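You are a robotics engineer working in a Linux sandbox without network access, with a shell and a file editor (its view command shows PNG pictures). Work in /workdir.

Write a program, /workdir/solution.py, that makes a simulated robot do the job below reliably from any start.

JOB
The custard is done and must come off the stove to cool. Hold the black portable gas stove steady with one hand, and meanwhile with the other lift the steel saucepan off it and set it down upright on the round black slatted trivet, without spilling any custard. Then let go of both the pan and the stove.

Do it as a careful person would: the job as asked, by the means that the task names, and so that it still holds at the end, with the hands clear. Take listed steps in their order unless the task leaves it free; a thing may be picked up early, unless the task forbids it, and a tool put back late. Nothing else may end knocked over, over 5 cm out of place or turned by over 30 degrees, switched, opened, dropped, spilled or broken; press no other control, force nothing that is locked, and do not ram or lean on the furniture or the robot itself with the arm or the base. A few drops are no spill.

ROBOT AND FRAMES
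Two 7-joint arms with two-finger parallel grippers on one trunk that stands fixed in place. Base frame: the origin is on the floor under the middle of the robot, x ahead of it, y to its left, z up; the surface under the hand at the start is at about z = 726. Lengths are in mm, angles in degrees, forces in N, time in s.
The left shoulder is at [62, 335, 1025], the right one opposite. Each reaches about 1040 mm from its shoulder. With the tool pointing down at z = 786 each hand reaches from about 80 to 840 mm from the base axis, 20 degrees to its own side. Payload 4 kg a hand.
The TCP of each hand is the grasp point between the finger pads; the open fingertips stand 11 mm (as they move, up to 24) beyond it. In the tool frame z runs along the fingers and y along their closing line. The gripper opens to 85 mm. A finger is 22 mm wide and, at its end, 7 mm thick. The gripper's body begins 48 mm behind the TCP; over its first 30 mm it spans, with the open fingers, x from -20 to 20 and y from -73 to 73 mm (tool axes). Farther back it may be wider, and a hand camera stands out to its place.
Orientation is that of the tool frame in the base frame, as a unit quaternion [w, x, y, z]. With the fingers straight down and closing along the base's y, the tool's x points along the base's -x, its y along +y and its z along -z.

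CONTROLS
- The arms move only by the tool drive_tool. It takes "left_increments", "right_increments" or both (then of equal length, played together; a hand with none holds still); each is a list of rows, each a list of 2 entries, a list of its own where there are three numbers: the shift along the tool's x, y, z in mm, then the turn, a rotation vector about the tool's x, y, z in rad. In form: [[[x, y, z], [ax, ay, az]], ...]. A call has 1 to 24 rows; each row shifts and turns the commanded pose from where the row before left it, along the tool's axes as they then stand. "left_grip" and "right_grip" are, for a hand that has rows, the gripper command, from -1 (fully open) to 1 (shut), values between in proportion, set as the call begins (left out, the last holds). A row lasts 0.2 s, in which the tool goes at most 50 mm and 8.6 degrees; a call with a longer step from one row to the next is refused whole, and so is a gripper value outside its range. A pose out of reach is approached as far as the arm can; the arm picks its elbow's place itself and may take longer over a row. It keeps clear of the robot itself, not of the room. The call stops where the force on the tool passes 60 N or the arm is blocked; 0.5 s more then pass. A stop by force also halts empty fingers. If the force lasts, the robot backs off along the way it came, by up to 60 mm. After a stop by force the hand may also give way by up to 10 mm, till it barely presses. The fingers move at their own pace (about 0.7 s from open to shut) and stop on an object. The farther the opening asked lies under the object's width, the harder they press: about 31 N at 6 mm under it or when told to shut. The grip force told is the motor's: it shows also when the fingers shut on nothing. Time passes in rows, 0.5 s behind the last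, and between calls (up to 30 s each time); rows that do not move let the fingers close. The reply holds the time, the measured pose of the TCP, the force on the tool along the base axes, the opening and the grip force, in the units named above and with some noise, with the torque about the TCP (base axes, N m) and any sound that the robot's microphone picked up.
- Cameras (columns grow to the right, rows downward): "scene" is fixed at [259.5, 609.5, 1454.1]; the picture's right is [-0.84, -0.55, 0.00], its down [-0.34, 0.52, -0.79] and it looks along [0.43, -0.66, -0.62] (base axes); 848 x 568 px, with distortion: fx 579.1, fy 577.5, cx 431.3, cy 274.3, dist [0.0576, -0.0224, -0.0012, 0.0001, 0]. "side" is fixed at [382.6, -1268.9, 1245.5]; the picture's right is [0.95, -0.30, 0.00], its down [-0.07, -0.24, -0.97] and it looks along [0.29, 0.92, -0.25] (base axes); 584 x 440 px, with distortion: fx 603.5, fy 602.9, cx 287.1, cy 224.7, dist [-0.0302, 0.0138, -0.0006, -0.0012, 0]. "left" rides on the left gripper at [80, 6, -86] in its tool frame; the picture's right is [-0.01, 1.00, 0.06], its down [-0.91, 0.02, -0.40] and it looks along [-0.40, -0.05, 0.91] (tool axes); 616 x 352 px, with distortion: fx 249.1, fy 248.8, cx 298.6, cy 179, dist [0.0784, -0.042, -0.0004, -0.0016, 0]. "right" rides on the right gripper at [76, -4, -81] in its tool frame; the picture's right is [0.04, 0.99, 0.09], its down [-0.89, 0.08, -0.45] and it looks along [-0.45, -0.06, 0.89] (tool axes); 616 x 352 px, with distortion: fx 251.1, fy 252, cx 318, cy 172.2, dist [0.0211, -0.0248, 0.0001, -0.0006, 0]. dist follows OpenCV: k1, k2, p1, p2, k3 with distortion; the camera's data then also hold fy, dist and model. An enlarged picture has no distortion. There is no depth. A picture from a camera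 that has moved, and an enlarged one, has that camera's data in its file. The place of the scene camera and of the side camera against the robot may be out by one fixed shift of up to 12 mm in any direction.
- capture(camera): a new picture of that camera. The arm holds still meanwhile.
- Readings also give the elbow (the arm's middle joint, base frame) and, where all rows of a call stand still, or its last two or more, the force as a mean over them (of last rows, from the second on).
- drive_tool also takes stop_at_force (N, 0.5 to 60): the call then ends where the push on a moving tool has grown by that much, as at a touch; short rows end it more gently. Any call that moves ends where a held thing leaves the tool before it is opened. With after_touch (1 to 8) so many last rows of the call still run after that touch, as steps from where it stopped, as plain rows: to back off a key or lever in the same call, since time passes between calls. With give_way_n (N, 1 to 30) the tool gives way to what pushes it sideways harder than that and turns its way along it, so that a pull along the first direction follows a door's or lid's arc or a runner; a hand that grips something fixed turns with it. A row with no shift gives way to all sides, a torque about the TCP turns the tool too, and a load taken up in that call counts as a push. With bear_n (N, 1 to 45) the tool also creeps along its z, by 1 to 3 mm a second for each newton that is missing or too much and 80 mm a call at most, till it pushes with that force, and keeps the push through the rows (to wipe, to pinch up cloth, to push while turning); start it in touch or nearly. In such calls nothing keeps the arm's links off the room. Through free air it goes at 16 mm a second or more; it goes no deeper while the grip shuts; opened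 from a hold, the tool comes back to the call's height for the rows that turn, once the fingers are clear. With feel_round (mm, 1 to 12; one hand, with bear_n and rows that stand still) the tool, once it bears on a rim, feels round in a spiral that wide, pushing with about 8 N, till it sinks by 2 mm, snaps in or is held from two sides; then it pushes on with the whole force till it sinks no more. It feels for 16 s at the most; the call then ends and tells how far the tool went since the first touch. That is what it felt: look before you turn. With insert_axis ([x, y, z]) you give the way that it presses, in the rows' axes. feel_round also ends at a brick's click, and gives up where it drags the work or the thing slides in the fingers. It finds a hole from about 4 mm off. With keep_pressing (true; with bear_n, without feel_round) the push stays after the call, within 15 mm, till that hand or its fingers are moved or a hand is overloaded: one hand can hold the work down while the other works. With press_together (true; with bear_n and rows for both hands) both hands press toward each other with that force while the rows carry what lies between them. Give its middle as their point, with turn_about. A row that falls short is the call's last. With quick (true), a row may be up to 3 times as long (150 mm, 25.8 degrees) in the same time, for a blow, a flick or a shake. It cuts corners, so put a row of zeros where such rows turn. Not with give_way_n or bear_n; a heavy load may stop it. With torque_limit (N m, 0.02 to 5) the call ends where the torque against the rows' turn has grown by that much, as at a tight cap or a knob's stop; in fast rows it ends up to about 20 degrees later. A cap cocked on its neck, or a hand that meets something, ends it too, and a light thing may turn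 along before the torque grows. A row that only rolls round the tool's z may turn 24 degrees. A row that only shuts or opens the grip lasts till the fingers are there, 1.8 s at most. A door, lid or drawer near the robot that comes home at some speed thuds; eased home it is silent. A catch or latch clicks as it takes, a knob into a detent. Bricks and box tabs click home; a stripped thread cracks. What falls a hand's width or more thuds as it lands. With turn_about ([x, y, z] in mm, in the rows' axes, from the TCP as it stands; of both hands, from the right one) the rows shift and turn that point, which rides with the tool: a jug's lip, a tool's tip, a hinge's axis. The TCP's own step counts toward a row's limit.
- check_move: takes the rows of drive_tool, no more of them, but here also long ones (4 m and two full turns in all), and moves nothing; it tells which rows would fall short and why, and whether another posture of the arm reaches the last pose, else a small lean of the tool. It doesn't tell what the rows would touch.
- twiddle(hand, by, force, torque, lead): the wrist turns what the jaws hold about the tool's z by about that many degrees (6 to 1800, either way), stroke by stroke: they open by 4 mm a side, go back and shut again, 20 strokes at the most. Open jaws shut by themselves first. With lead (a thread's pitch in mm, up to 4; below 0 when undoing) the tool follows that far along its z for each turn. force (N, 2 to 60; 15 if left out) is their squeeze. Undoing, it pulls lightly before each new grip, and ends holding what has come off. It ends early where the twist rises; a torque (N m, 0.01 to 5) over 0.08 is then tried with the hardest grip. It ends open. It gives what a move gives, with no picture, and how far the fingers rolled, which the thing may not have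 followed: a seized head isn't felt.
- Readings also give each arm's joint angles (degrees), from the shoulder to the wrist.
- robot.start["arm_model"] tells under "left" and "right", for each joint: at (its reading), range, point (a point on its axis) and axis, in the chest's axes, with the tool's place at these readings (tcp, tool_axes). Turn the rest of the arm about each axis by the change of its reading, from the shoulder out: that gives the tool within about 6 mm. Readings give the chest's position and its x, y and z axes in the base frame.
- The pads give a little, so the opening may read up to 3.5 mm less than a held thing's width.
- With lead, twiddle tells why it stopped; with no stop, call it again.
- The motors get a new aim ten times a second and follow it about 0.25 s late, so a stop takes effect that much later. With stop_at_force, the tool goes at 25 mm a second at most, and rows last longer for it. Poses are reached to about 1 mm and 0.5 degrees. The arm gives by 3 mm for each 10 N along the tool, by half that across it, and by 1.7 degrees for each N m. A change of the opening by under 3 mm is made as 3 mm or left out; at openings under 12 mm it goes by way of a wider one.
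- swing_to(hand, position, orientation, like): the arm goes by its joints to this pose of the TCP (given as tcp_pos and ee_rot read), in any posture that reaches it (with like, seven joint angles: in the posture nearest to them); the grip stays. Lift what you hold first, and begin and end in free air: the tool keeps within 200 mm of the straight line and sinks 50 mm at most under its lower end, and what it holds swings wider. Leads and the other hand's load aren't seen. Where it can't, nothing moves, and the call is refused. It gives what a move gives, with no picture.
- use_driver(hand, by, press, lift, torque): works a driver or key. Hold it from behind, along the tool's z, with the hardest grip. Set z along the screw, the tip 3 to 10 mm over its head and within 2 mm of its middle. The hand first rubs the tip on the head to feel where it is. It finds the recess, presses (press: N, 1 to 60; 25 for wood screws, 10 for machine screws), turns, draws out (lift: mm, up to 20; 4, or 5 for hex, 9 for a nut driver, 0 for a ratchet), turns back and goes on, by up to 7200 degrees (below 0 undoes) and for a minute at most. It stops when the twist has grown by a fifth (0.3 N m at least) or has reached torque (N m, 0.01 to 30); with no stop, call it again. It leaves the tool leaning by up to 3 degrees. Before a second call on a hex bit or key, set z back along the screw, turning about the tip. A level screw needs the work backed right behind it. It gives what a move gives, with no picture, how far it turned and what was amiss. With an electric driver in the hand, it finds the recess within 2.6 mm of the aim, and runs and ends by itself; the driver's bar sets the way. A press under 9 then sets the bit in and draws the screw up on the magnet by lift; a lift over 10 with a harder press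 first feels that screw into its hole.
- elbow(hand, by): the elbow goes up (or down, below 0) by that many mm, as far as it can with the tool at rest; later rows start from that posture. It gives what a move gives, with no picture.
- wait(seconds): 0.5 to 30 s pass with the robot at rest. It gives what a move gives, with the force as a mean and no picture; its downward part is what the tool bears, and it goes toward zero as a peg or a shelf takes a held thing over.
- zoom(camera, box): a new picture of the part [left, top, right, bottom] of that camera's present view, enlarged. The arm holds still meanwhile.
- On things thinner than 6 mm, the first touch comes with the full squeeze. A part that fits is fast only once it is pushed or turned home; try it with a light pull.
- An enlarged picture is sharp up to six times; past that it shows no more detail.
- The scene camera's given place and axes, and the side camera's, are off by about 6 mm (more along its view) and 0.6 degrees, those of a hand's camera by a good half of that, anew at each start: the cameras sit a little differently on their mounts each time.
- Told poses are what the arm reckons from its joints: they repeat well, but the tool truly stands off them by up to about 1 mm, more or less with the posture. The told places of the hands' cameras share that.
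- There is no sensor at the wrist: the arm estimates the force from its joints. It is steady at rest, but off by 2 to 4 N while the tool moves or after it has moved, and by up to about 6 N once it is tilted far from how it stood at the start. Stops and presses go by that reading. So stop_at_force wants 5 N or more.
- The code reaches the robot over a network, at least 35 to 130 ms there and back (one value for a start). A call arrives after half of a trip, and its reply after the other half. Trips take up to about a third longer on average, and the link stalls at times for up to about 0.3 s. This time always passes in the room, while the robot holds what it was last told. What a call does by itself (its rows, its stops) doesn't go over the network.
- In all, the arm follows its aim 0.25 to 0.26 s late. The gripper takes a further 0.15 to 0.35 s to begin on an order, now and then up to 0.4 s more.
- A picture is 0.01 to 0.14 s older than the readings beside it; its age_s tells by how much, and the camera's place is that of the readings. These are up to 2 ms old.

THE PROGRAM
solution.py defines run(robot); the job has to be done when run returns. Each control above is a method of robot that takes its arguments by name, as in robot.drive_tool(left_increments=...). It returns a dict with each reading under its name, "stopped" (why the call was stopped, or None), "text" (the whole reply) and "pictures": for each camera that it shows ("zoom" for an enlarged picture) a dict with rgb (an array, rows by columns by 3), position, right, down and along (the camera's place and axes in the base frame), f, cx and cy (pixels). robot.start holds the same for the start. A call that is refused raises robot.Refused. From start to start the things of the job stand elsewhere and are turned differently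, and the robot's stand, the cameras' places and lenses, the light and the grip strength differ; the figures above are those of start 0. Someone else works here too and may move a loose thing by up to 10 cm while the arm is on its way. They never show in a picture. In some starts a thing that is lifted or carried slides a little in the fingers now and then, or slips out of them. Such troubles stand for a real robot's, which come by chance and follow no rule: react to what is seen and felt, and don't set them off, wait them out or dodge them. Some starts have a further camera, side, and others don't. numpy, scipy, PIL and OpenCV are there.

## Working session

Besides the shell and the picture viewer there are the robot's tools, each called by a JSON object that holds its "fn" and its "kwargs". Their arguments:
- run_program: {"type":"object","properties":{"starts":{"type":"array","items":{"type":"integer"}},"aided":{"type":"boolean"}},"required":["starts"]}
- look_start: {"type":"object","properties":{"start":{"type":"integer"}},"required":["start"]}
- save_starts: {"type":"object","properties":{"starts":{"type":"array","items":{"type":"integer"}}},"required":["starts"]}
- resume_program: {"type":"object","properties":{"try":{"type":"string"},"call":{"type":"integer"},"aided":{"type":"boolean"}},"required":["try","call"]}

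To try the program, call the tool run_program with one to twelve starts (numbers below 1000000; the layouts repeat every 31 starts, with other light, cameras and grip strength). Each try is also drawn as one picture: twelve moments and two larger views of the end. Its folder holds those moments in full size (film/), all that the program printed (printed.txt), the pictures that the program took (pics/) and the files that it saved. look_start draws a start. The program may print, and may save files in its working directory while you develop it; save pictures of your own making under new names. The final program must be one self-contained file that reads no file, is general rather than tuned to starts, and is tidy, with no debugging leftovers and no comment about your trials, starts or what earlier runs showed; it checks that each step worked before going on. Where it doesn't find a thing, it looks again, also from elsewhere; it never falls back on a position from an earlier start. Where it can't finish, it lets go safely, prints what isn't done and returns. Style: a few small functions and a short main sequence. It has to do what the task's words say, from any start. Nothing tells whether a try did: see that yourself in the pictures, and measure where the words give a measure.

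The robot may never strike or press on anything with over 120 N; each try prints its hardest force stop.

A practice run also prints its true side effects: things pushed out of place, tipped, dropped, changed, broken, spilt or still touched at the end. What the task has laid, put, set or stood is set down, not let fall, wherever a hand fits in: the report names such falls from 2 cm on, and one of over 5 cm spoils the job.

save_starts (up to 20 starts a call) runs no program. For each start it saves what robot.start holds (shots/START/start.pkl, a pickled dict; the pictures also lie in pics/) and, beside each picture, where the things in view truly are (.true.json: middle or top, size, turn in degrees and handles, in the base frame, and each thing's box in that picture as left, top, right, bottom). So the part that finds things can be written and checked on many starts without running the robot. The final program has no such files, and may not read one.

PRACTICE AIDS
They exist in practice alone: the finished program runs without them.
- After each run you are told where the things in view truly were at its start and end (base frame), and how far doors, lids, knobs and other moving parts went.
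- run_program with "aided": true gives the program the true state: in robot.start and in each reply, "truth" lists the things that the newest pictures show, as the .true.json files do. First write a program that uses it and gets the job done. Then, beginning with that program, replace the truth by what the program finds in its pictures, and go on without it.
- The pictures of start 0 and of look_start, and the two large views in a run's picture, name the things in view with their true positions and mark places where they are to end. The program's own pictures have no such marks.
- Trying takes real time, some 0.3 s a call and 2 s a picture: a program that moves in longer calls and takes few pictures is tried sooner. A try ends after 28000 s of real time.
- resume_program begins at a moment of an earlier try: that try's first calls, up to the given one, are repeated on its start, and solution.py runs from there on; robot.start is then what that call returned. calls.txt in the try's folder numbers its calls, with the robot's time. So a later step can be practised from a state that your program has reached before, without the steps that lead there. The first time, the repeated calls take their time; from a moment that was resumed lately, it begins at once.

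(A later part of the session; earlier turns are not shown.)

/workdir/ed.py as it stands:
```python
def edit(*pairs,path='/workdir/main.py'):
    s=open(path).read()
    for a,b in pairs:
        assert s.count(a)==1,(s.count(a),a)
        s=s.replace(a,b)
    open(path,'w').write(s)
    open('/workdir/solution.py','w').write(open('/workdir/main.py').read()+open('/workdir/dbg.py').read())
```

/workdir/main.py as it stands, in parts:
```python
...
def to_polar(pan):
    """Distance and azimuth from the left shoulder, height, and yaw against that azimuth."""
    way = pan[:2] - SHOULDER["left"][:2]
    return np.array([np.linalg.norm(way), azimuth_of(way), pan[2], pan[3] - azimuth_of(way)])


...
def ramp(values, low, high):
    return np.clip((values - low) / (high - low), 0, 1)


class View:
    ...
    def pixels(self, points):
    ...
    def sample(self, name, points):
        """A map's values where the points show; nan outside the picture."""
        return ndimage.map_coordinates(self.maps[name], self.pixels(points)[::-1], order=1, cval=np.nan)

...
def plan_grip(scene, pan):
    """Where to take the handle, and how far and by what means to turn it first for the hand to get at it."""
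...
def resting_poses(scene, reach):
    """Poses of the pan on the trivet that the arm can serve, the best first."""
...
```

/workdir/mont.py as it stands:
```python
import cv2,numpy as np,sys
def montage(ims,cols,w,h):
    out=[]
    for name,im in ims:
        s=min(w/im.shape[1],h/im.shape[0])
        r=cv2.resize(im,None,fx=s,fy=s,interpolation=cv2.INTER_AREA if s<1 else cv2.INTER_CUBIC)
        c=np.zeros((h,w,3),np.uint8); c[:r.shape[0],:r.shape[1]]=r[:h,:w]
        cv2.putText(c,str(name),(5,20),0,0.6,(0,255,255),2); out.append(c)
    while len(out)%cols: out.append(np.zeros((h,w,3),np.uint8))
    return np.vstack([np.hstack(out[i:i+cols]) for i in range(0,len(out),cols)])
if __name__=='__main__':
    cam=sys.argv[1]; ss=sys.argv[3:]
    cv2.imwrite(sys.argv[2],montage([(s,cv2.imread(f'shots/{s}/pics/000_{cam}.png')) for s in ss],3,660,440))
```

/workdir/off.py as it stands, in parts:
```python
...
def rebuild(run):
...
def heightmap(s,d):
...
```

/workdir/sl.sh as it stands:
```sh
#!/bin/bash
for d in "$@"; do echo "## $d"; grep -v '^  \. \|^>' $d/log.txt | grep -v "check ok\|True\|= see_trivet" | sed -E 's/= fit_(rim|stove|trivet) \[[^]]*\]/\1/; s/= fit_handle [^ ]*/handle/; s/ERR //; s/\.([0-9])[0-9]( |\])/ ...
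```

View /workdir/v/m.png

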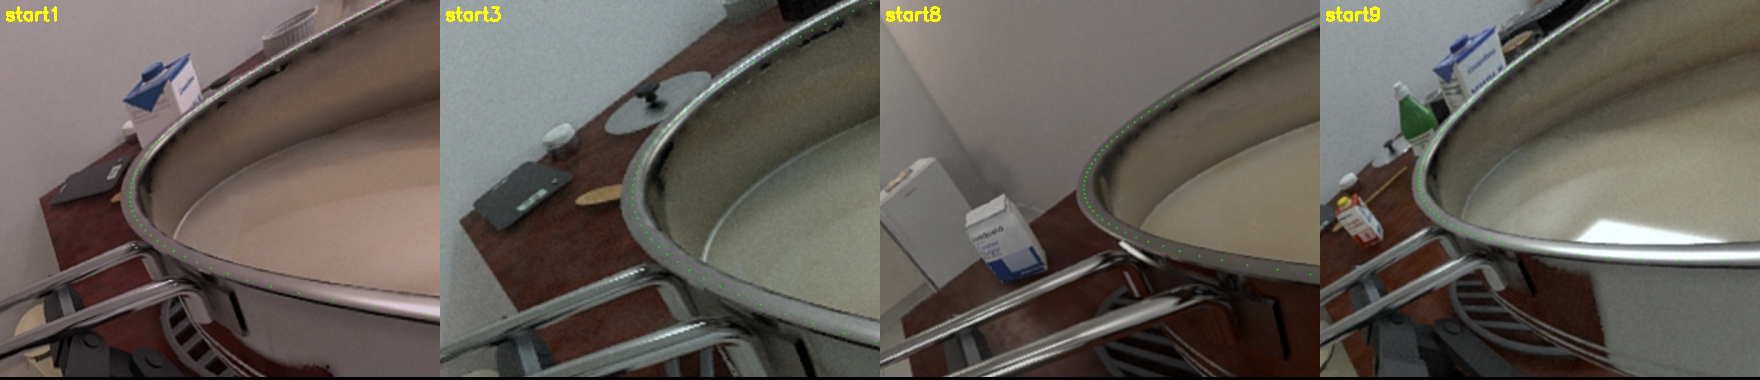

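```bash
cd /workdir && cat > t9.py <<'E'
from off import *
from mont import montage
ims=[]
for run in sys.argv[1:]:
    s,pan,d=rebuild(run)
    try: r=plan_grip(s,pan); print(run,pan,int(r[0]),r[1],r[2] and r[2].__name__,[int(to_polar(g)[3]) for g in resting_poses(s,r[0])[:5]])
    except Failed as e: print(run,e)
    ims.append((run,heightmap(s,d)[0]))
cv2.imwrite('v/m.png',montage(ims,3,540,420))
E
python t9.py 015_start{1,2,3,8,9,18}
```

```text
015_start1 [ 827.9 -107.4  914.3   80. ] 147 30 hook_handle [70, 62, 54, 46, 38]
015_start2 [781.1 -87.6 887.3  27. ] 141 20 nudge_handle [62, 54, 70, 46, 38]
015_start3 [801.6 -35.4 916.3  75. ] 169 0 None [70, 62, 54, 46, 38]
015_start8 [ 724.1 -230.4  915.3   48. ] 146 0 None [174, 134, 166, 142, 86]
015_start9 there is no free way to the pan's handle
015_start18 there is no free way to the pan's handle
```

View /workdir/v/m.png

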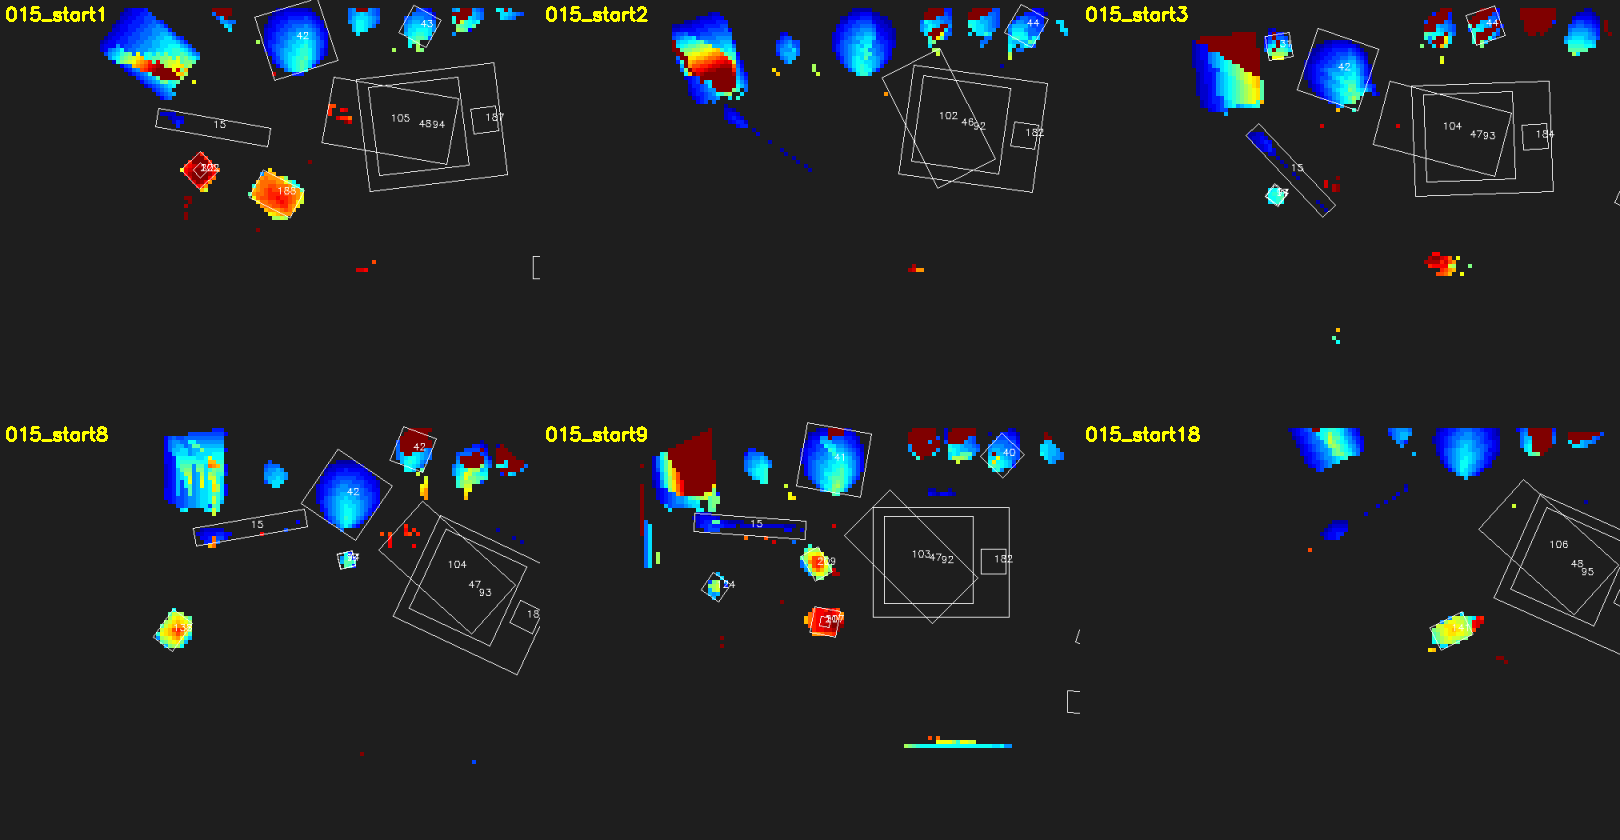

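```bash
cd /workdir && python - <<'E'
from ed import edit
edit(('''        solid = top[..., None] & ~free & ((np.cumsum(free, 2) <= 2) | (covering >= 3))
        heights = np.max(solid * (cells[..., 2] + 1), 2, keepdims=True)
        self.distance = self.CELL * ndimage.distance_transform_edt(np.arange(40) >= heights)
''','''        footprints = ndimage.binary_opening(top & ~free[..., :3].all(2), np.ones((3, 3)))
        solid = footprints[..., None] & ~free & ((np.cumsum(free, 2) <= 2) | (covering >= 3))
        heights = ndimage.grey_opening(np.max(solid * (cells[..., 2] + 1), 2), 2)
        self.distance = self.CELL * ndimage.distance_transform_edt(np.arange(40) >= heights[..., None])
'''))
E
python t9.py 015_start{1,2,3,8,9,18}
```

```text
015_start1 [ 827.9 -107.4  914.3   80. ] 147 0 None [70, 62, 54, 46, 38]
015_start2 [781.1 -87.6 887.3  27. ] 141 20 nudge_handle [62, 54, 70, 46, 38]
015_start3 [801.6 -35.4 916.3  75. ] 143 0 None [62, 54, 46, 38, 29]
015_start8 [ 724.1 -230.4  915.3   48. ] 146 0 None [142, 150, 158, 166, 174]
015_start9 [748.7 -37.3 896.3  45. ] 143 40 hook_handle [62, 54, 46, 38, 30]
015_start18 [ 774.1 -285.5  929.3   48. ] 172 0 None [70, 62, 54, 46, 38]
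```

View /workdir/v/m.png

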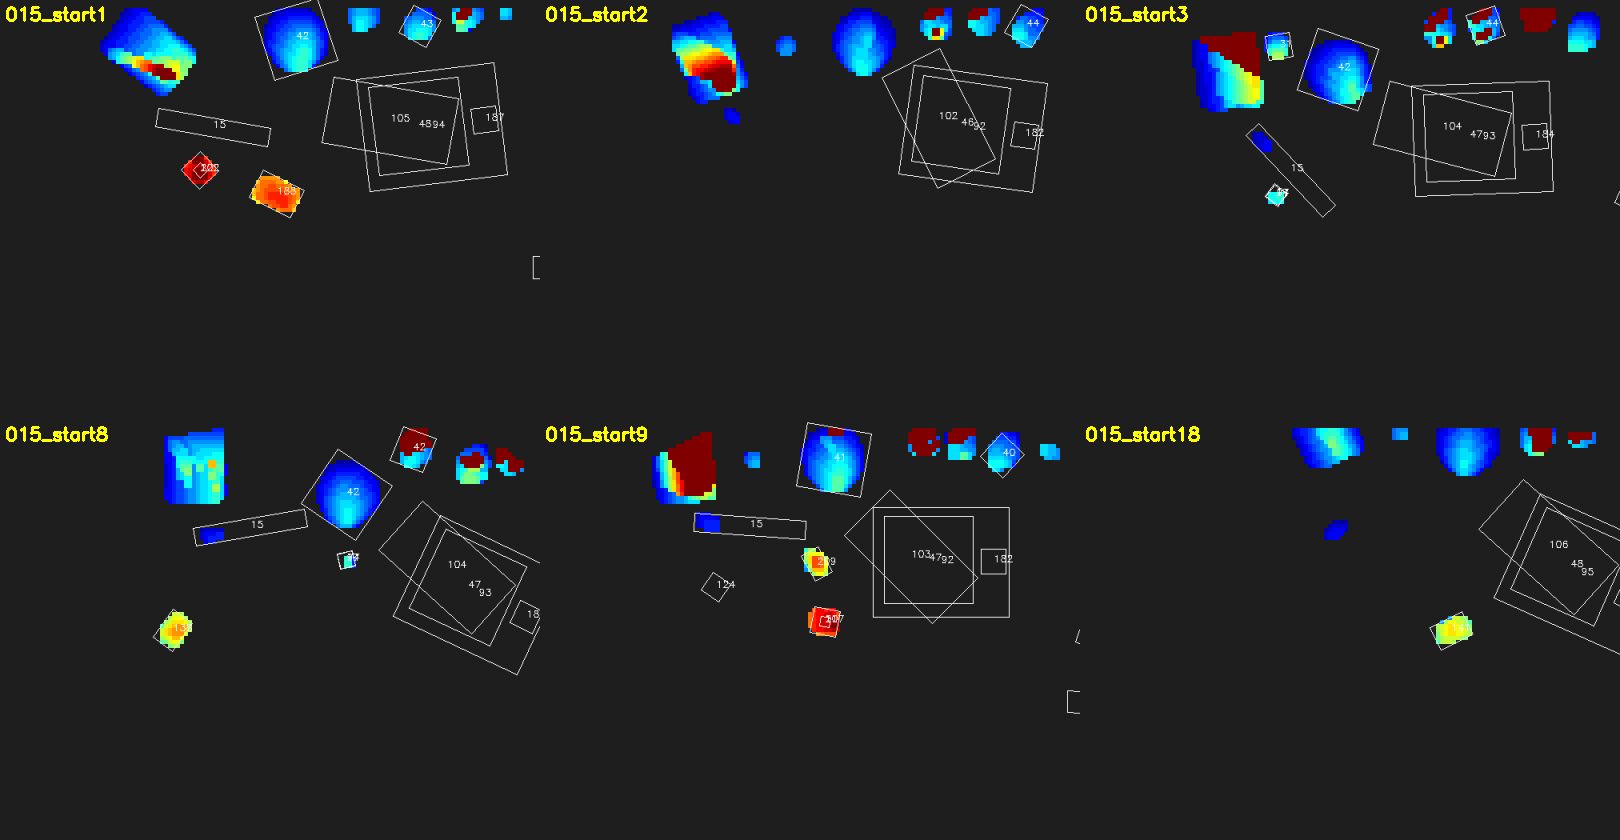

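```bash
cd /workdir && cat > t13.py <<'E'
from off import *
from mont import montage
ims=[]
for run,c in (('015_start9',[725,503,765]),('015_start8',[793,77,770])):
    s,pan,d=rebuild(run); a=[];b=[]
    for v in s.views:
        u,w=v.pixels(np.array(c,float))
        crop=lambda im:cv2.getRectSubPix(im,(80,80),(float(u),float(w)))
        a.append(('',crop(v.picture['rgb'][...,::-1].copy()))); b.append(('',crop(cv2.cvtColor((v.maps['table']*255).astype(np.uint8),8))))
    ims+=a+b
cv2.imwrite('v/m.png',montage(ims,7,180,180))
E
python t13.py
```

```text
(no output)
```

View /workdir/v/m.png

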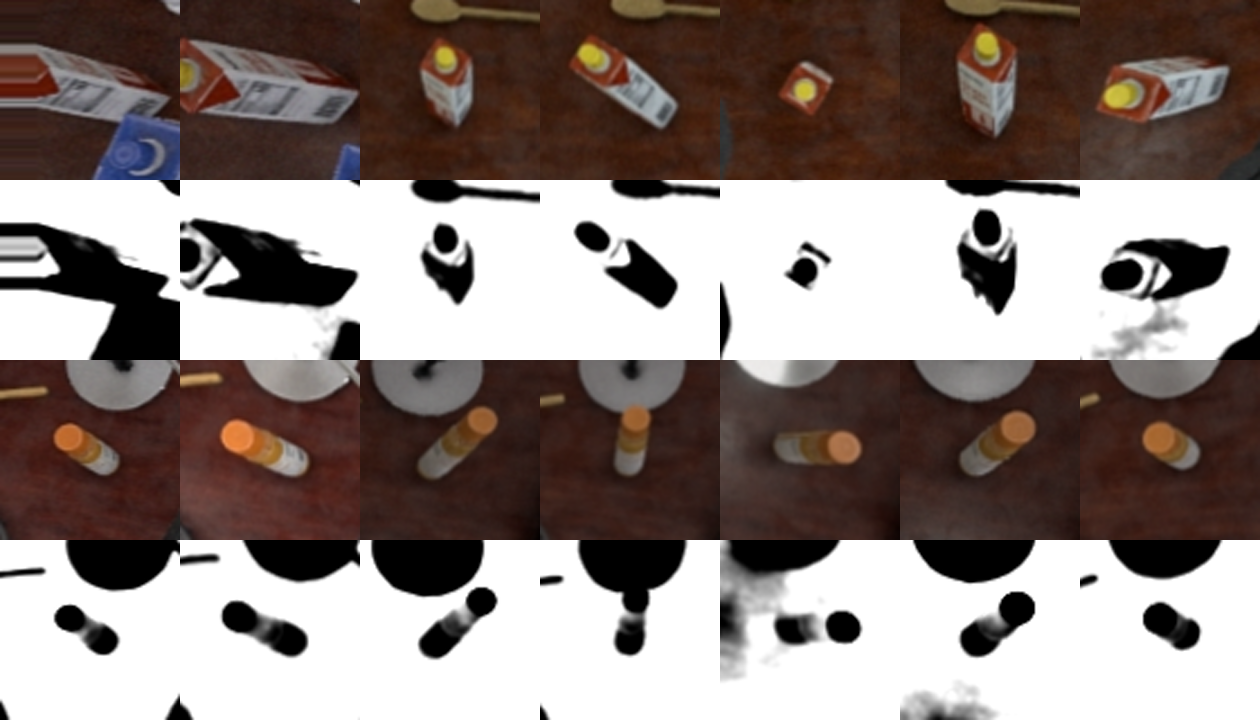

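```bash
cd /workdir && python - <<'E'
from ed import edit
edit(('''                     "black": (1 - reddish) * ramp(green / wood_red, 1.5, 1.1)}
''','''                     "black": (1 - reddish) * ramp(green / wood_red, 1.5, 1.1)}
        self.maps["wide table"] = ndimage.grey_opening(self.maps["table"], 9)  # without the red bits of packets
'''),('view.sample("table", points) for view','view.sample("wide table", points) for view'),
('top & ~free[..., :3].all(2), np.ones((3, 3)))','top & ~free[..., :6].all(2), np.ones((3, 3)))'))
E
python t9.py 015_start{1,2,3,8,9,18}
```

```text
015_start1 [ 827.9 -107.4  914.3   80. ] 147 0 None [70, 62, 54, 46, 38]
015_start2 [781.1 -87.6 887.3  27. ] 141 20 nudge_handle [62, 54, 70, 46, 38]
015_start3 [801.6 -35.4 916.3  75. ] 143 0 None [62, 54, 46, 38, 29]
015_start8 [ 724.1 -230.4  915.3   48. ] 146 0 None [142, 150, 158, 166, 174]
015_start9 [748.7 -37.3 896.3  45. ] 143 40 hook_handle [62, 54, 46, 38, 30]
015_start18 [ 774.1 -285.5  929.3   48. ] 172 0 None [70, 62, 54, 46, 38]
```

View /workdir/v/m.png

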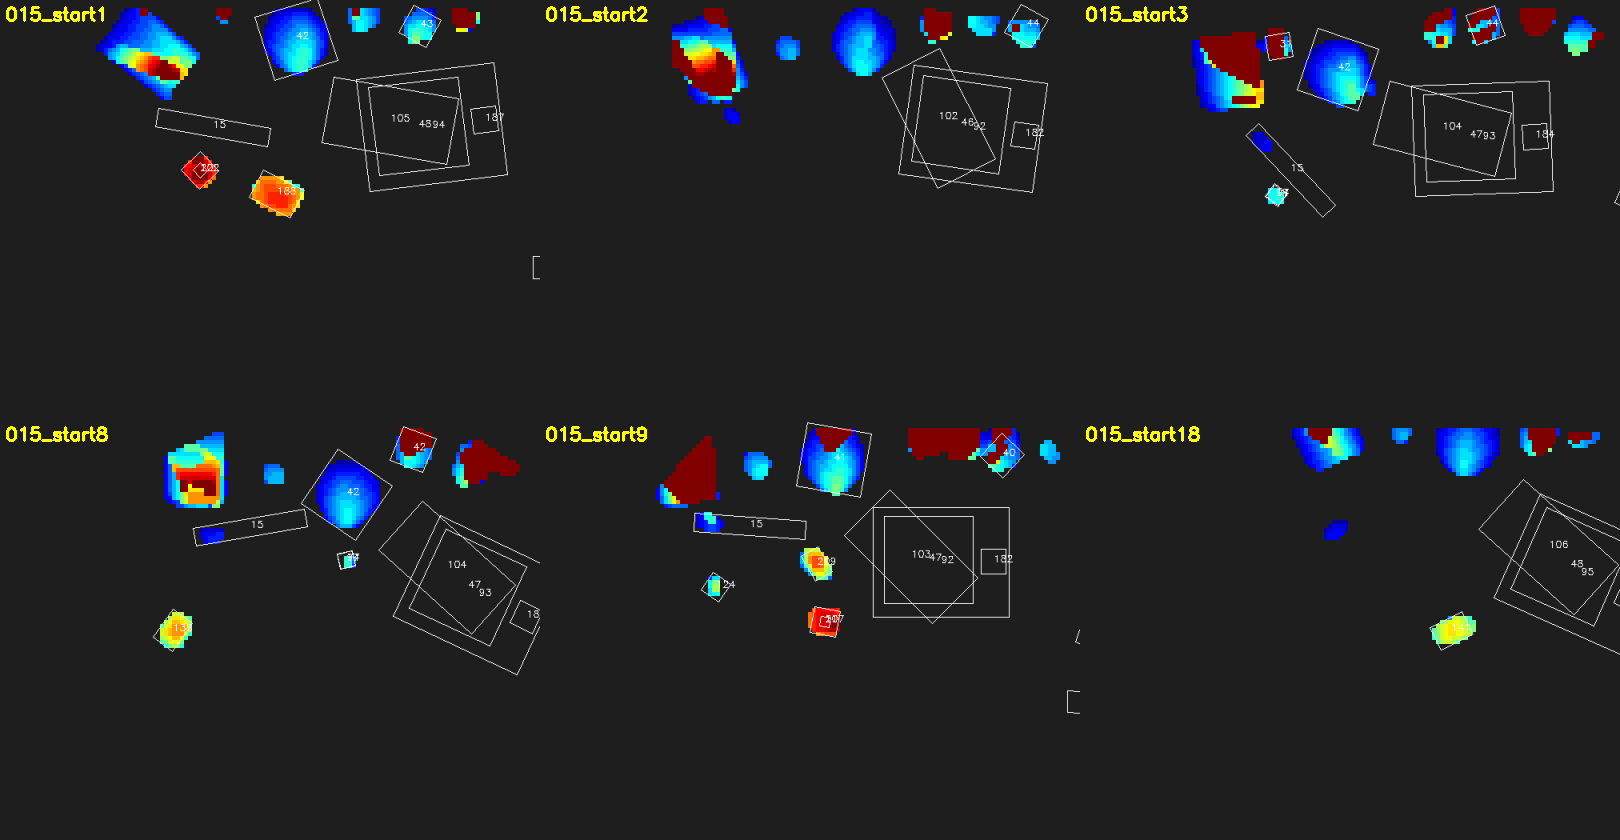

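```bash
cd /workdir && python -c "
from ed import edit; edit()" && python -c "import main" && ls runs | tail -3
```

```text
015_start3
015_start8
015_start9
```

{"fn": "run_program", "kwargs": {"starts": [2,18,5,6,13,14], "aided": true}}

```text
start 2: the program ran to its end; ended at 187 s after 83 calls; force stops 0; side effects: none; picture: runs/016_start2/film.png
truly, at the start (base frame, mm): portable gas stove middle [821.0, -140.0, 742.0], turned -98.0 degrees; saucepan middle [847.0, -54.0, 851.0], turned 27.0 degrees; trivet top [506.0, 309.0, 712.0], turned -26.0 degrees; trivet middle [506.0, 309.0, 704.0], turned -26.0 degrees; cartridge lever middle [663.0, -198.0, 757.0], slid to 0.0 (shut 0.0, open 22.0); gas knob middle [661.0, -250.0, 735.0], turned to 0.0 degrees (shut 0.0, open 160.0)
truly, at the end (base frame, mm): portable gas stove middle [821.0, -140.0, 742.0], turned -98.0 degrees; saucepan middle [531.0, 373.0, 764.0], turned 63.0 degrees; trivet top [506.0, 309.0, 712.0], turned -26.0 degrees; cartridge lever middle [663.0, -198.0, 757.0], slid to 0.1 (shut 0.0, open 22.0); gas knob middle [661.0, -249.0, 735.0], turned to 0.0 degrees (shut 0.0, open 160.0); pan support tray middle [831.0, -110.0, 781.0], turned -98.0 degrees; cartridge lid middle [807.0, -282.0, 771.0], turned to -0.0 degrees (shut 0.0, open 100.0); gas cartridge middle [804.0, -269.0, 742.0], turned 82.0 degrees; trivet middle [506.0, 309.0, 704.0], turned -26.0 degrees; whisk middle [483.0, -572.0, 714.0], turned -89.0 degrees
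truly, parts that move: cartridge lever slides from 0 (shut) to 22 (open) mm: 0 at the start, 0 to 0.1 on the way, 0.1 at the end; gas knob turns from 0 (shut) to 160 (open) degrees: 0 at the start, 0 to 0 on the way, 0 at the end; cartridge lid turns from 0 (shut) to 100 (open) degrees: -0 at the start, -0 to -0 on the way, -0 at the end; dial turns from 0 (shut) to 355 (open) degrees: 0 at the start, 0 to 0 on the way, 0 at the end; kitchen scale tare button slides from 0 (shut) to 2 (open) mm: -0 at the start, -0 to -0 on the way, -0 at the end
The pan stands on the trivet.

start 18: the program ran to its end; ended at 156 s after 65 calls; force stops 0; side effects: none; picture: runs/016_start18/film.png
truly, at the start (base frame, mm): portable gas stove middle [757.0, -310.0, 779.0], turned -114.0 degrees; saucepan middle [825.0, -229.0, 892.0], turned 48.0 degrees; trivet top [470.0, 203.0, 749.0], turned 87.0 degrees; cartridge lever middle [583.0, -321.0, 795.0], slid to 0.0 (shut 0.0, open 23.0); gas knob middle [567.0, -371.0, 772.0], turned to 0.0 degrees (shut 0.0, open 160.0); caster sugar bag middle [616.0, 14.0, 802.0], turned 116.0 degrees; trivet middle [470.0, 203.0, 740.0], turned 87.0 degrees; cartridge lid middle [702.0, -447.0, 809.0], turned to -0.0 degrees (shut 0.0, open 100.0); gas cartridge middle [702.0, -433.0, 779.0], turned 66.0 degrees; pan support tray middle [776.0, -283.0, 820.0], turned -114.0 degrees; whisk middle [399.0, -655.0, 751.0], turned -98.0 degrees
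truly, at the end (base frame, mm): portable gas stove middle [757.0, -309.0, 779.0], turned -114.0 degrees; saucepan middle [519.0, 263.0, 802.0], turned 53.0 degrees; trivet top [470.0, 203.0, 749.0], turned 87.0 degrees; cartridge lever middle [584.0, -320.0, 795.0], slid to 0.1 (shut 0.0, open 23.0); gas knob middle [567.0, -371.0, 772.0], turned to 0.0 degrees (shut 0.0, open 160.0); cartridge lid middle [702.0, -446.0, 809.0], turned to -0.0 degrees (shut 0.0, open 100.0); pan support tray middle [776.0, -283.0, 820.0], turned -114.0 degrees; gas cartridge middle [703.0, -432.0, 779.0], turned 66.0 degrees; caster sugar bag middle [616.0, 14.0, 802.0], turned 116.0 degrees; trivet middle [470.0, 203.0, 740.0], turned 87.0 degrees; whisk middle [399.0, -655.0, 751.0], turned -98.0 degrees; spoon rest middle [621.0, -660.0, 745.0], turned -137.0 degrees
truly, parts that move: cartridge lever slides from 0 (shut) to 23 (open) mm: 0 at the start, 0 to 0.1 on the way, 0.1 at the end; gas knob turns from 0 (shut) to 160 (open) degrees: 0 at the start, 0 to 0 on the way, 0 at the end; cartridge lid turns from 0 (shut) to 100 (open) degrees: -0 at the start, -0 to -0 on the way, -0 at the end; dial turns from 0 (shut) to 355 (open) degrees: 0 at the start, 0 to 0 on the way, 0 at the end
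The pan stands on the trivet.

start 5: the program ran to its end; ended at 145 s after 64 calls; force stops 0; side effects: none; picture: runs/016_start5/film.png
truly, at the start (base frame, mm): portable gas stove middle [748.0, -151.0, 754.0], turned -108.0 degrees; saucepan middle [804.0, -66.0, 863.0], turned 55.0 degrees; trivet top [571.0, 110.0, 725.0], turned 62.0 degrees; cartridge lever middle [583.0, -182.0, 770.0], slid to 0.0 (shut 0.0, open 22.0); gas knob middle [573.0, -232.0, 748.0], turned to 0.0 degrees (shut 0.0, open 160.0); cartridge lid middle [710.0, -288.0, 783.0], turned to -0.0 degrees (shut 0.0, open 100.0); gas cartridge middle [710.0, -275.0, 754.0], turned 72.0 degrees; pan support tray middle [763.0, -123.0, 794.0], turned -108.0 degrees; trivet middle [571.0, 110.0, 717.0], turned 62.0 degrees
truly, at the end (base frame, mm): portable gas stove middle [748.0, -151.0, 754.0], turned -108.0 degrees; saucepan middle [620.0, 163.0, 776.0], turned 46.0 degrees; trivet top [571.0, 110.0, 725.0], turned 62.0 degrees; cartridge lever middle [583.0, -181.0, 770.0], slid to 0.1 (shut 0.0, open 22.0); gas knob middle [573.0, -231.0, 748.0], turned to 0.0 degrees (shut 0.0, open 160.0); cartridge lid middle [711.0, -288.0, 783.0], turned to -0.0 degrees (shut 0.0, open 100.0); pan support tray middle [763.0, -123.0, 794.0], turned -108.0 degrees; gas cartridge middle [710.0, -275.0, 754.0], turned 72.0 degrees; trivet middle [571.0, 110.0, 717.0], turned 62.0 degrees
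truly, parts that move: cartridge lever slides from 0 (shut) to 22 (open) mm: 0 at the start, 0 to 0.1 on the way, 0.1 at the end; gas knob turns from 0 (shut) to 160 (open) degrees: 0 at the start, 0 to 0 on the way, 0 at the end; cartridge lid turns from 0 (shut) to 100 (open) degrees: -0 at the start, -0 to -0 on the way, -0 at the end; dial turns from 0 (shut) to 355 (open) degrees: 0 at the start, 0 to 0 on the way, 0 at the end; kitchen scale tare button slides from 0 (shut) to 2 (open) mm: -0 at the start, -0 to -0 on the way, -0 at the end
The pan stands on the trivet.

start 6: the program ran to its end; ended at 147 s after 65 calls; force stops 0; side effects: none; picture: runs/016_start6/film.png
truly, at the start (base frame, mm): portable gas stove middle [767.0, -267.0, 783.0], turned -106.0 degrees; saucepan middle [824.0, -176.0, 897.0], turned 57.0 degrees; trivet top [487.0, 80.0, 752.0], turned -157.0 degrees; cartridge lever middle [594.0, -303.0, 799.0], slid to 0.0 (shut 0.0, open 23.0); trivet middle [487.0, 80.0, 743.0], turned -157.0 degrees; gas knob middle [585.0, -356.0, 776.0], turned to 0.0 degrees (shut 0.0, open 160.0); lid middle [703.0, 78.0, 827.0], turned 25.0 degrees; vanilla jar middle [703.0, 78.0, 783.0], turned 25.0 degrees; cartridge lid middle [731.0, -412.0, 813.0], turned to -0.0 degrees (shut 0.0, open 100.0); pan support tray middle [782.0, -237.0, 824.0], turned -106.0 degrees; gas cartridge middle [730.0, -398.0, 783.0], turned 74.0 degrees
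truly, at the end (base frame, mm): portable gas stove middle [767.0, -267.0, 783.0], turned -106.0 degrees; saucepan middle [546.0, 125.0, 806.0], turned 41.0 degrees; trivet top [485.0, 78.0, 752.0], turned -157.0 degrees; cartridge lever middle [595.0, -303.0, 799.0], slid to 0.1 (shut 0.0, open 23.0); gas knob middle [585.0, -356.0, 776.0], turned to 0.0 degrees (shut 0.0, open 160.0); cartridge lid middle [731.0, -412.0, 813.0], turned to -0.0 degrees (shut 0.0, open 100.0); pan support tray middle [782.0, -237.0, 824.0], turned -106.0 degrees; gas cartridge middle [730.0, -398.0, 783.0], turned 74.0 degrees; trivet middle [485.0, 78.0, 743.0], turned -157.0 degrees; lid middle [703.0, 78.0, 827.0], turned 25.0 degrees; whisk middle [405.0, -652.0, 754.0], turned -96.0 degrees; vanilla jar middle [703.0, 78.0, 783.0], turned 25.0 degrees; spoon rest middle [592.0, -638.0, 748.0], turned -138.0 degrees
truly, parts that move: cartridge lever slides from 0 (shut) to 23 (open) mm: 0 at the start, 0 to 0.1 on the way, 0.1 at the end; gas knob turns from 0 (shut) to 160 (open) degrees: 0 at the start, 0 to 0 on the way, 0 at the end; cartridge lid turns from 0 (shut) to 100 (open) degrees: -0 at the start, -0 to -0 on the way, -0 at the end; kitchen scale tare button slides from 0 (shut) to 2 (open) mm: -0 at the start, -0 to -0 on the way, -0 at the end
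The pan stands on the trivet.

start 13: the program ran to its end; ended at 144 s after 62 calls; force stops 0; side effects: none; picture: runs/016_start13/film.png
truly, at the start (base frame, mm): portable gas stove middle [788.0, -274.0, 755.0], turned -77.0 degrees; saucepan middle [793.0, -172.0, 864.0], turned 86.0 degrees; trivet top [505.0, 173.0, 726.0], turned 93.0 degrees; trivet middle [505.0, 173.0, 717.0], turned 93.0 degrees; cartridge lever middle [661.0, -385.0, 771.0], slid to 0.0 (shut 0.0, open 22.0); pan support tray middle [787.0, -242.0, 794.0], turned -77.0 degrees; gas knob middle [677.0, -434.0, 749.0], turned to 0.0 degrees (shut 0.0, open 160.0); lid middle [765.0, 79.0, 797.0], turned 39.0 degrees; vanilla jar middle [765.0, 79.0, 755.0], turned 39.0 degrees
truly, at the end (base frame, mm): portable gas stove middle [788.0, -274.0, 755.0], turned -77.0 degrees; saucepan middle [554.0, 228.0, 777.0], turned 52.0 degrees; trivet top [505.0, 173.0, 726.0], turned 93.0 degrees; cartridge lever middle [661.0, -385.0, 771.0], slid to 0.1 (shut 0.0, open 22.0); gas knob middle [678.0, -434.0, 749.0], turned to 0.0 degrees (shut 0.0, open 160.0); pan support tray middle [787.0, -242.0, 794.0], turned -77.0 degrees; cartridge lid middle [826.0, -412.0, 784.0], turned to -0.0 degrees (shut 0.0, open 100.0); gas cartridge middle [819.0, -401.0, 755.0], turned 103.0 degrees; whisk middle [417.0, -612.0, 728.0], turned -97.0 degrees; spoon rest middle [597.0, -621.0, 723.0], turned -54.0 degrees; trivet middle [505.0, 173.0, 717.0], turned 93.0 degrees
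truly, parts that move: cartridge lever slides from 0 (shut) to 22 (open) mm: 0 at the start, 0 to 0.1 on the way, 0.1 at the end; gas knob turns from 0 (shut) to 160 (open) degrees: 0 at the start, 0 to 0 on the way, 0 at the end; cartridge lid turns from 0 (shut) to 100 (open) degrees: -0 at the start, -0 to -0 on the way, -0 at the end
The pan stands on the trivet.

start 14: the program ran to its end; ended at 153 s after 62 calls; force stops 0; side effects: none; picture: runs/016_start14/film.png
truly, at the start (base frame, mm): portable gas stove middle [766.0, -164.0, 788.0], turned -91.0 degrees; saucepan middle [796.0, -62.0, 902.0], turned 72.0 degrees; trivet top [391.0, 367.0, 758.0], turned 74.0 degrees; cartridge lever middle [611.0, -244.0, 805.0], slid to 0.0 (shut 0.0, open 23.0); gas knob middle [616.0, -298.0, 782.0], turned to 0.0 degrees (shut 0.0, open 160.0); pan support tray middle [773.0, -131.0, 829.0], turned -91.0 degrees
truly, at the end (base frame, mm): portable gas stove middle [766.0, -164.0, 788.0], turned -91.0 degrees; saucepan middle [416.0, 440.0, 811.0], turned 71.0 degrees; trivet top [391.0, 367.0, 758.0], turned 74.0 degrees; cartridge lever middle [611.0, -244.0, 805.0], slid to 0.1 (shut 0.0, open 23.0); gas knob middle [616.0, -297.0, 782.0], turned to 0.0 degrees (shut 0.0, open 160.0); pan support tray middle [773.0, -131.0, 829.0], turned -91.0 degrees; cartridge lid middle [771.0, -312.0, 818.0], turned to -0.0 degrees (shut 0.0, open 100.0); gas cartridge middle [766.0, -299.0, 788.0], turned 89.0 degrees; trivet middle [391.0, 367.0, 749.0], turned 74.0 degrees
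truly, parts that move: cartridge lever slides from 0 (shut) to 23 (open) mm: 0 at the start, 0 to 0.1 on the way, 0.1 at the end; gas knob turns from 0 (shut) to 160 (open) degrees: 0 at the start, 0 to 0 on the way, 0 at the end; cartridge lid turns from 0 (shut) to 100 (open) degrees: -0 at the start, -0 to -0 on the way, -0 at the end; dial turns from 0 (shut) to 355 (open) degrees: 0 at the start, 0 to 0 on the way, 0 at the end
The pan stands on the trivet.
```

```bash
cd /workdir && cp main.py main_v1.py && ./sl.sh runs/016_start{2,18,5,6,13,14}
```

```text
## runs/016_start2
 rim 0.76; stove 0.81;hold uv [39.7 -119.0] size 0.993 table 0.5 rim [-1.6 -1.2 -0.3]; trivet 0.59; trivet 0.64;trivet [-5.5 0.8]; rim 0.75; handle 0.39;pan [-3.7 -0.6 -0.8 -0.9 ] depth 1.4; plan_grip 141.2 20 g; rim 0.32; rim 0.75; handle 0.4;pan [-9.3 4.5 -1.0 -1.0] depth -7.1; plan_grip 140.9 0 None; rim 0.41; goal [500.4 309.8 799.3 59.3] 62.0 2; trivet 0.09; trivet 0.43; trivet 0.5; fit_slip [9. -17. 0.] 0.17;slip true [6.3 -14.3 -4.0] yaw 3.6 tilt 1; rim 0.68;final [-8.6 -1.9] tilt 0;
  . drive l 81.5 [920.6   8.7 889.2] F [3.6, -3.5, 2.7] op 45.8 3.5 q [ 38  87  58  63   0 -57 -18] RF 12.9 STOP row 7 (left hand): the held thing left the tool
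  . drive l 123.9 [878.9   7.  884.8] F [3.9, -2.8, -1.4] op 43.8 6.6 q [ 36  87  59  68   7 -72 -20] RF 12.2 STOP row 2 (left hand): the held thing left the tool
## runs/016_start18
 rim 0.79; stove 0.89;hold uv [38.1 -115.4] size 0.995 table 0.9 rim [1.8 -3.8 0.0]; trivet 0.55; trivet 0.81;trivet [2.4 -0.6 ]; rim 0.74; handle 0.4;pan [1.5 -2.1 -0.1 0.2 ] depth 2.0; plan_grip 172.6 0 None; rim 0.28; goal [472.4 202.4 838.8 52.8] 70.0 2; trivet 0.17; trivet 0.64; trivet 0.28; fit_slip [5. -6. 2.] 0.12;slip true [3. 1.6 1.4] yaw 0.2 tilt 1; rim 0.7;final [3.2 -0.7 ] tilt 0;
  . drive l 86.6 [ 893.9 -161.8  931.9] F [0.8, -2.0, -3.7] op 45.7 1.9 q [ 44  87  62  49   3 -45 -23] RF 11.5 STOP row 1 (left hand): the held thing left the tool
## runs/016_start5
 rim 0.75; stove 0.83;hold uv [33.8 -117.8 ] size 1.003 table 0.2 rim [3.5 1.4 0.6]; trivet 0.65; trivet 0.69;trivet [-0.4 -2.6]; rim 0.68; handle 0.4;pan [1.2 -0.8 0.4 -0.2] depth 2.3; plan_grip 142.2 0 None; rim 0.24; goal [570.5 107.3 812.1 46.4] 70.0 2; trivet 0.25; fit_slip [-3. 5. 5.] 0.12;slip true [4.1 0.5 -3.8] yaw -0.4 tilt 1; rim 0.51;final [-1.7 0.4] tilt 0;
  . drive l 80.5 [849.8 -13.6 897.4] F [-3.1, 1.2, -1.5] op 47.1 3.6 q [ 46  85  60  79   0 -67 -19] RF 13.2 STOP row 3 (left hand): the held thing left the tool
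  . drive l 82.8 [848.9 -13.  897.4] F [-4.6, 1.3, -1.3] op 45.6 15.7 q [ 46  85  60  80  -1 -67 -18] RF 13.0 STOP row 2 (left hand): the held thing left the tool
  . drive l 84.1 [838.6  -4.8 897.3] F [-0.3, 1.8, -1.6] op 47.7 15.2 q [ 50  84  59  84  -5 -64 -16] RF 13.1 STOP row 4 (left hand): the held thing left the tool
  . drive l 85.4 [836.5  -5.4 897.2] F [-0.3, 1.5, -3.3] op 44.1 10.5 q [ 51  84  60  85  -6 -63 -14] RF 13.0 STOP row 2 (left hand): the held thing left the tool
## runs/016_start6
 rim 0.78; stove 0.89;hold uv [38.8 -118.7] size 0.988 table -0.9 rim [-5.1 0.2 -2.7]; trivet 0.53; trivet 0.58;trivet [-3.6 4.1]; rim 0.74; handle 0.4;pan [-3.5 1.9 -2.3 -1.0] depth -1.2; plan_grip 174.7 0 None; rim 0.19; goal [483.3 84.1 841.5 39.8] 70.0 2; trivet 0.17; trivet 0.59; trivet 0.54; fit_slip [3. -8. 6.] 0.13;slip true [2. -3.5 -5.2] yaw 0.1 tilt 2; rim 0.59;final [2.5 -3.8] tilt 0;
  . drive l 84.9 [846.8 -77.7 937.1] F [0.0, -0.3, 1.3] op 44.7 9.0 q [ 59  84  66  77 -14 -42 -15] RF 11.7 STOP row 7 (left hand): the held thing left the tool
## runs/016_start13
 rim 0.8; stove 0.85;hold uv [30.5 -113.9] size 0.998 table -0.2 rim [0.9 5.6 -0.3]; trivet 0.53; trivet 0.74;trivet [2.0 -2.8]; rim 0.74; handle 0.4;pan [0.5 2.3 -0.1 -0.6] depth 2.1; plan_grip 168.9 0 None; rim 0.22; goal [507.0 170.1 812.7 50.3] 70.0 2; trivet 0.26; fit_slip [2. -4. -4.] 0.13;slip true [-0.1 -4.0 -0.4] yaw 1.7 tilt 2; rim 0.58;final [3.4 -3.3] tilt 0;
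  . drive l 78.9 [806.5 -75.8 904.3] F [0.2, 2.9, -0.7] op 46.0 4.8 q [ 73  98  83  75 -52 -11  -2] RF 12.2 STOP row 3 (left hand): the held thing left the tool
## runs/016_start14
 rim 0.78; stove 0.81;hold uv [40.0 -122.7] size 0.998 table 0.4 rim [-5.3 -0.6 -0.5]; trivet 0.55; trivet 0.99;trivet [2.1 -0.0]; rim 0.73; handle 0.4;pan [-3.2 -0.9 -0.7 -0.7] depth -0.6; plan_grip 148.1 0 None; rim 0.25; goal [393.1 366.9 848.1 68.3] 62.0 2; trivet 0.29; fit_slip [3. -13. -0.] 0.14;slip true [-1.1 -4.9 -3.8] yaw 2.7 tilt 2; rim 0.59;final [0.0 0.6] tilt 0;
  . drive l 83.3 [820.9   2.9 938.8] F [-3.4, -2.9, -1.2] op 46.2 10.4 q [ 61  85  69  91 -13 -50 -22] RF 12.7 STOP row 3 (left hand): the held thing left the tool
```

```bash
cd /workdir && grep '  \. ' runs/016_start6/log.txt | tail -11 | cut -c1-120; grep '  \. ' runs/016_start18/log.txt | sed -n '19,32p' | cut -c1-120
```

```text
  . wait l 116.1 [552.9 277.9 979.7] F [-0.6, 3.3, -12.0] op 45.2 9.7 q [ -22   50   15  126   80 -100   37] RF 12.1  
  . drive l 119.0 [622.7 186.2 980.7] F [-1.6, 3.4, -13.2] op 45.2 8.6 q [ -9  50   8 120  64 -91  32] RF 12.0  
  . drive l 122.0 [621.9 185.5 868.9] F [0.3, 2.2, -13.8] op 45.2 8.7 q [ -9  67   7 115  62 -96  42] RF 12.0  
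  . drive l 126.5 [621.3 184.2 844.9] F [-1.0, 0.7, 2.1] op 44.7 9.5 q [ -9  71   7 113  62 -97  42] RF 11.6 STOP stoppe
  . drive l 128.1 [620.6 184.9 844. ] F [1.5, 0.9, 0.2] op 71.6 0.1 q [-10  71   6 113  62 -97  40] RF 11.6  
  . drive l 130.2 [620.7 185.3 844.3] F [0.5, 2.3, -1.0] op 71.6 0.0 q [ -8  71   9 113  61 -98  53] RF 11.9  
  . drive l 132.2 [585.2 227.2 846. ] F [0.5, 1.9, 0.7] op 71.6 0.0 q [ -15   71    9  117   70 -100   57] RF 12.0  
  . drive l 135.6 [ 586.4  228.  1114.7] F [-0.8, 2.1, 1.1] op 71.6 0.1 q [-14  29  12 122  74 -86  23] RF 11.9  
  . swing l 144.0 [ 416.    76.2 1148.4] F [0.3, 0.3, -0.1] op 71.6 0.1 q [ 45   2  -6  93  24  68 -56] RF 11.6  
  . drive r 145.6 [ 639.8 -270.   898.3] F [-0.9, -2.2, -0.6] op 0.0 59.9 q [ -24   45  -36   80    9   52 -121] RF -0.6
  . drive r 147.2 [ 539.9 -269.9  978.5] F [-0.1, -0.4, 0.1] op 0.0 59.9 q [ -34   28  -43   94    2   54 -120] RF 0.1  
  . wait l 78.4 [ 853.  -125.3  933.8] F [1.0, -1.1, -0.1] op 72.4 0.1 q [ 50  86  68  67   1 -57 -16] RF 11.2  
  . drive l 81.2 [ 893.9 -162.   931.8] F [1.4, 0.1, 0.0] op 72.4 0.0 q [ 45  88  67  49   2 -45 -15] RF 11.3  
  . drive l 82.6 [ 893.4 -162.1  932.2] F [0.6, -1.2, -0.5] op 72.4 0.1 q [ 44  87  62  49   3 -45 -24] RF 11.3  
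  . drive l 84.4 [ 894.1 -159.7  927.3] F [0.0, 0.8, -0.3] op 41.0 26.9 q [ 44  87  62  50   3 -45 -22] RF 11.4  
  . wait l 85.5 [ 893.5 -163.5  932. ] F [-0.4, -2.7, -4.5] op 46.1 2.2 q [ 44  87  62  49   4 -45 -23] RF 11.5  
  . drive l 86.6 [ 893.9 -161.8  931.9] F [0.8, -2.0, -3.7] op 45.7 1.9 q [ 44  87  62  49   3 -45 -23] RF 11.5 STOP sto
  . drive l 91.5 [742.7 -96.1 933.3] F [1.9, -1.9, -5.9] op 46.1 3.4 q [ 82 108 108  74 -56  22 -14] RF 11.3  
  . drive l 94.5 [742.8 -95.1 957.4] F [0.8, -1.5, -11.9] op 46.4 3.7 q [ 82 105 106  75 -55  20  -8] RF 11.8  
  . wait l 95.6 [742.8 -95.  957.4] F [0.9, -1.4, -11.8] op 46.4 3.4 q [ 82 105 106  75 -55  20  -8] RF 11.7  
  . drive l 100.8 [ 743.3  -94.7 1119.5] F [0.6, -1.8, -12.7] op 46.4 19.4 q [ 82  86 105  74 -53  21   5] RF 11.4  
  . drive l 107.0 [ 705.9   78.5 1119.1] F [1.0, -1.3, -14.6] op 46.4 19.5 q [ 39  36  42 114  32 -69   1] RF 11.8  
  . elbow l 108.8 [ 705.9   78.8 1119.1] F [1.4, -1.2, -13.9] op 46.4 19.6 q [ 38  36  41 114  32 -69   1] RF 11.7  
  . drive l 113.7 [ 624.9  270.  1118.9] F [0.8, -1.3, -12.8] op 46.4 20.4 q [ 14  34  50 126  58 -96   2] RF 11.5  
  . drive l 118.1 [ 493.6  403.9 1119.3] F [0.1, -1.5, -13.5] op 46.4 20.0 q [ -32   27   30  129   90 -103   13] RF 11.
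```

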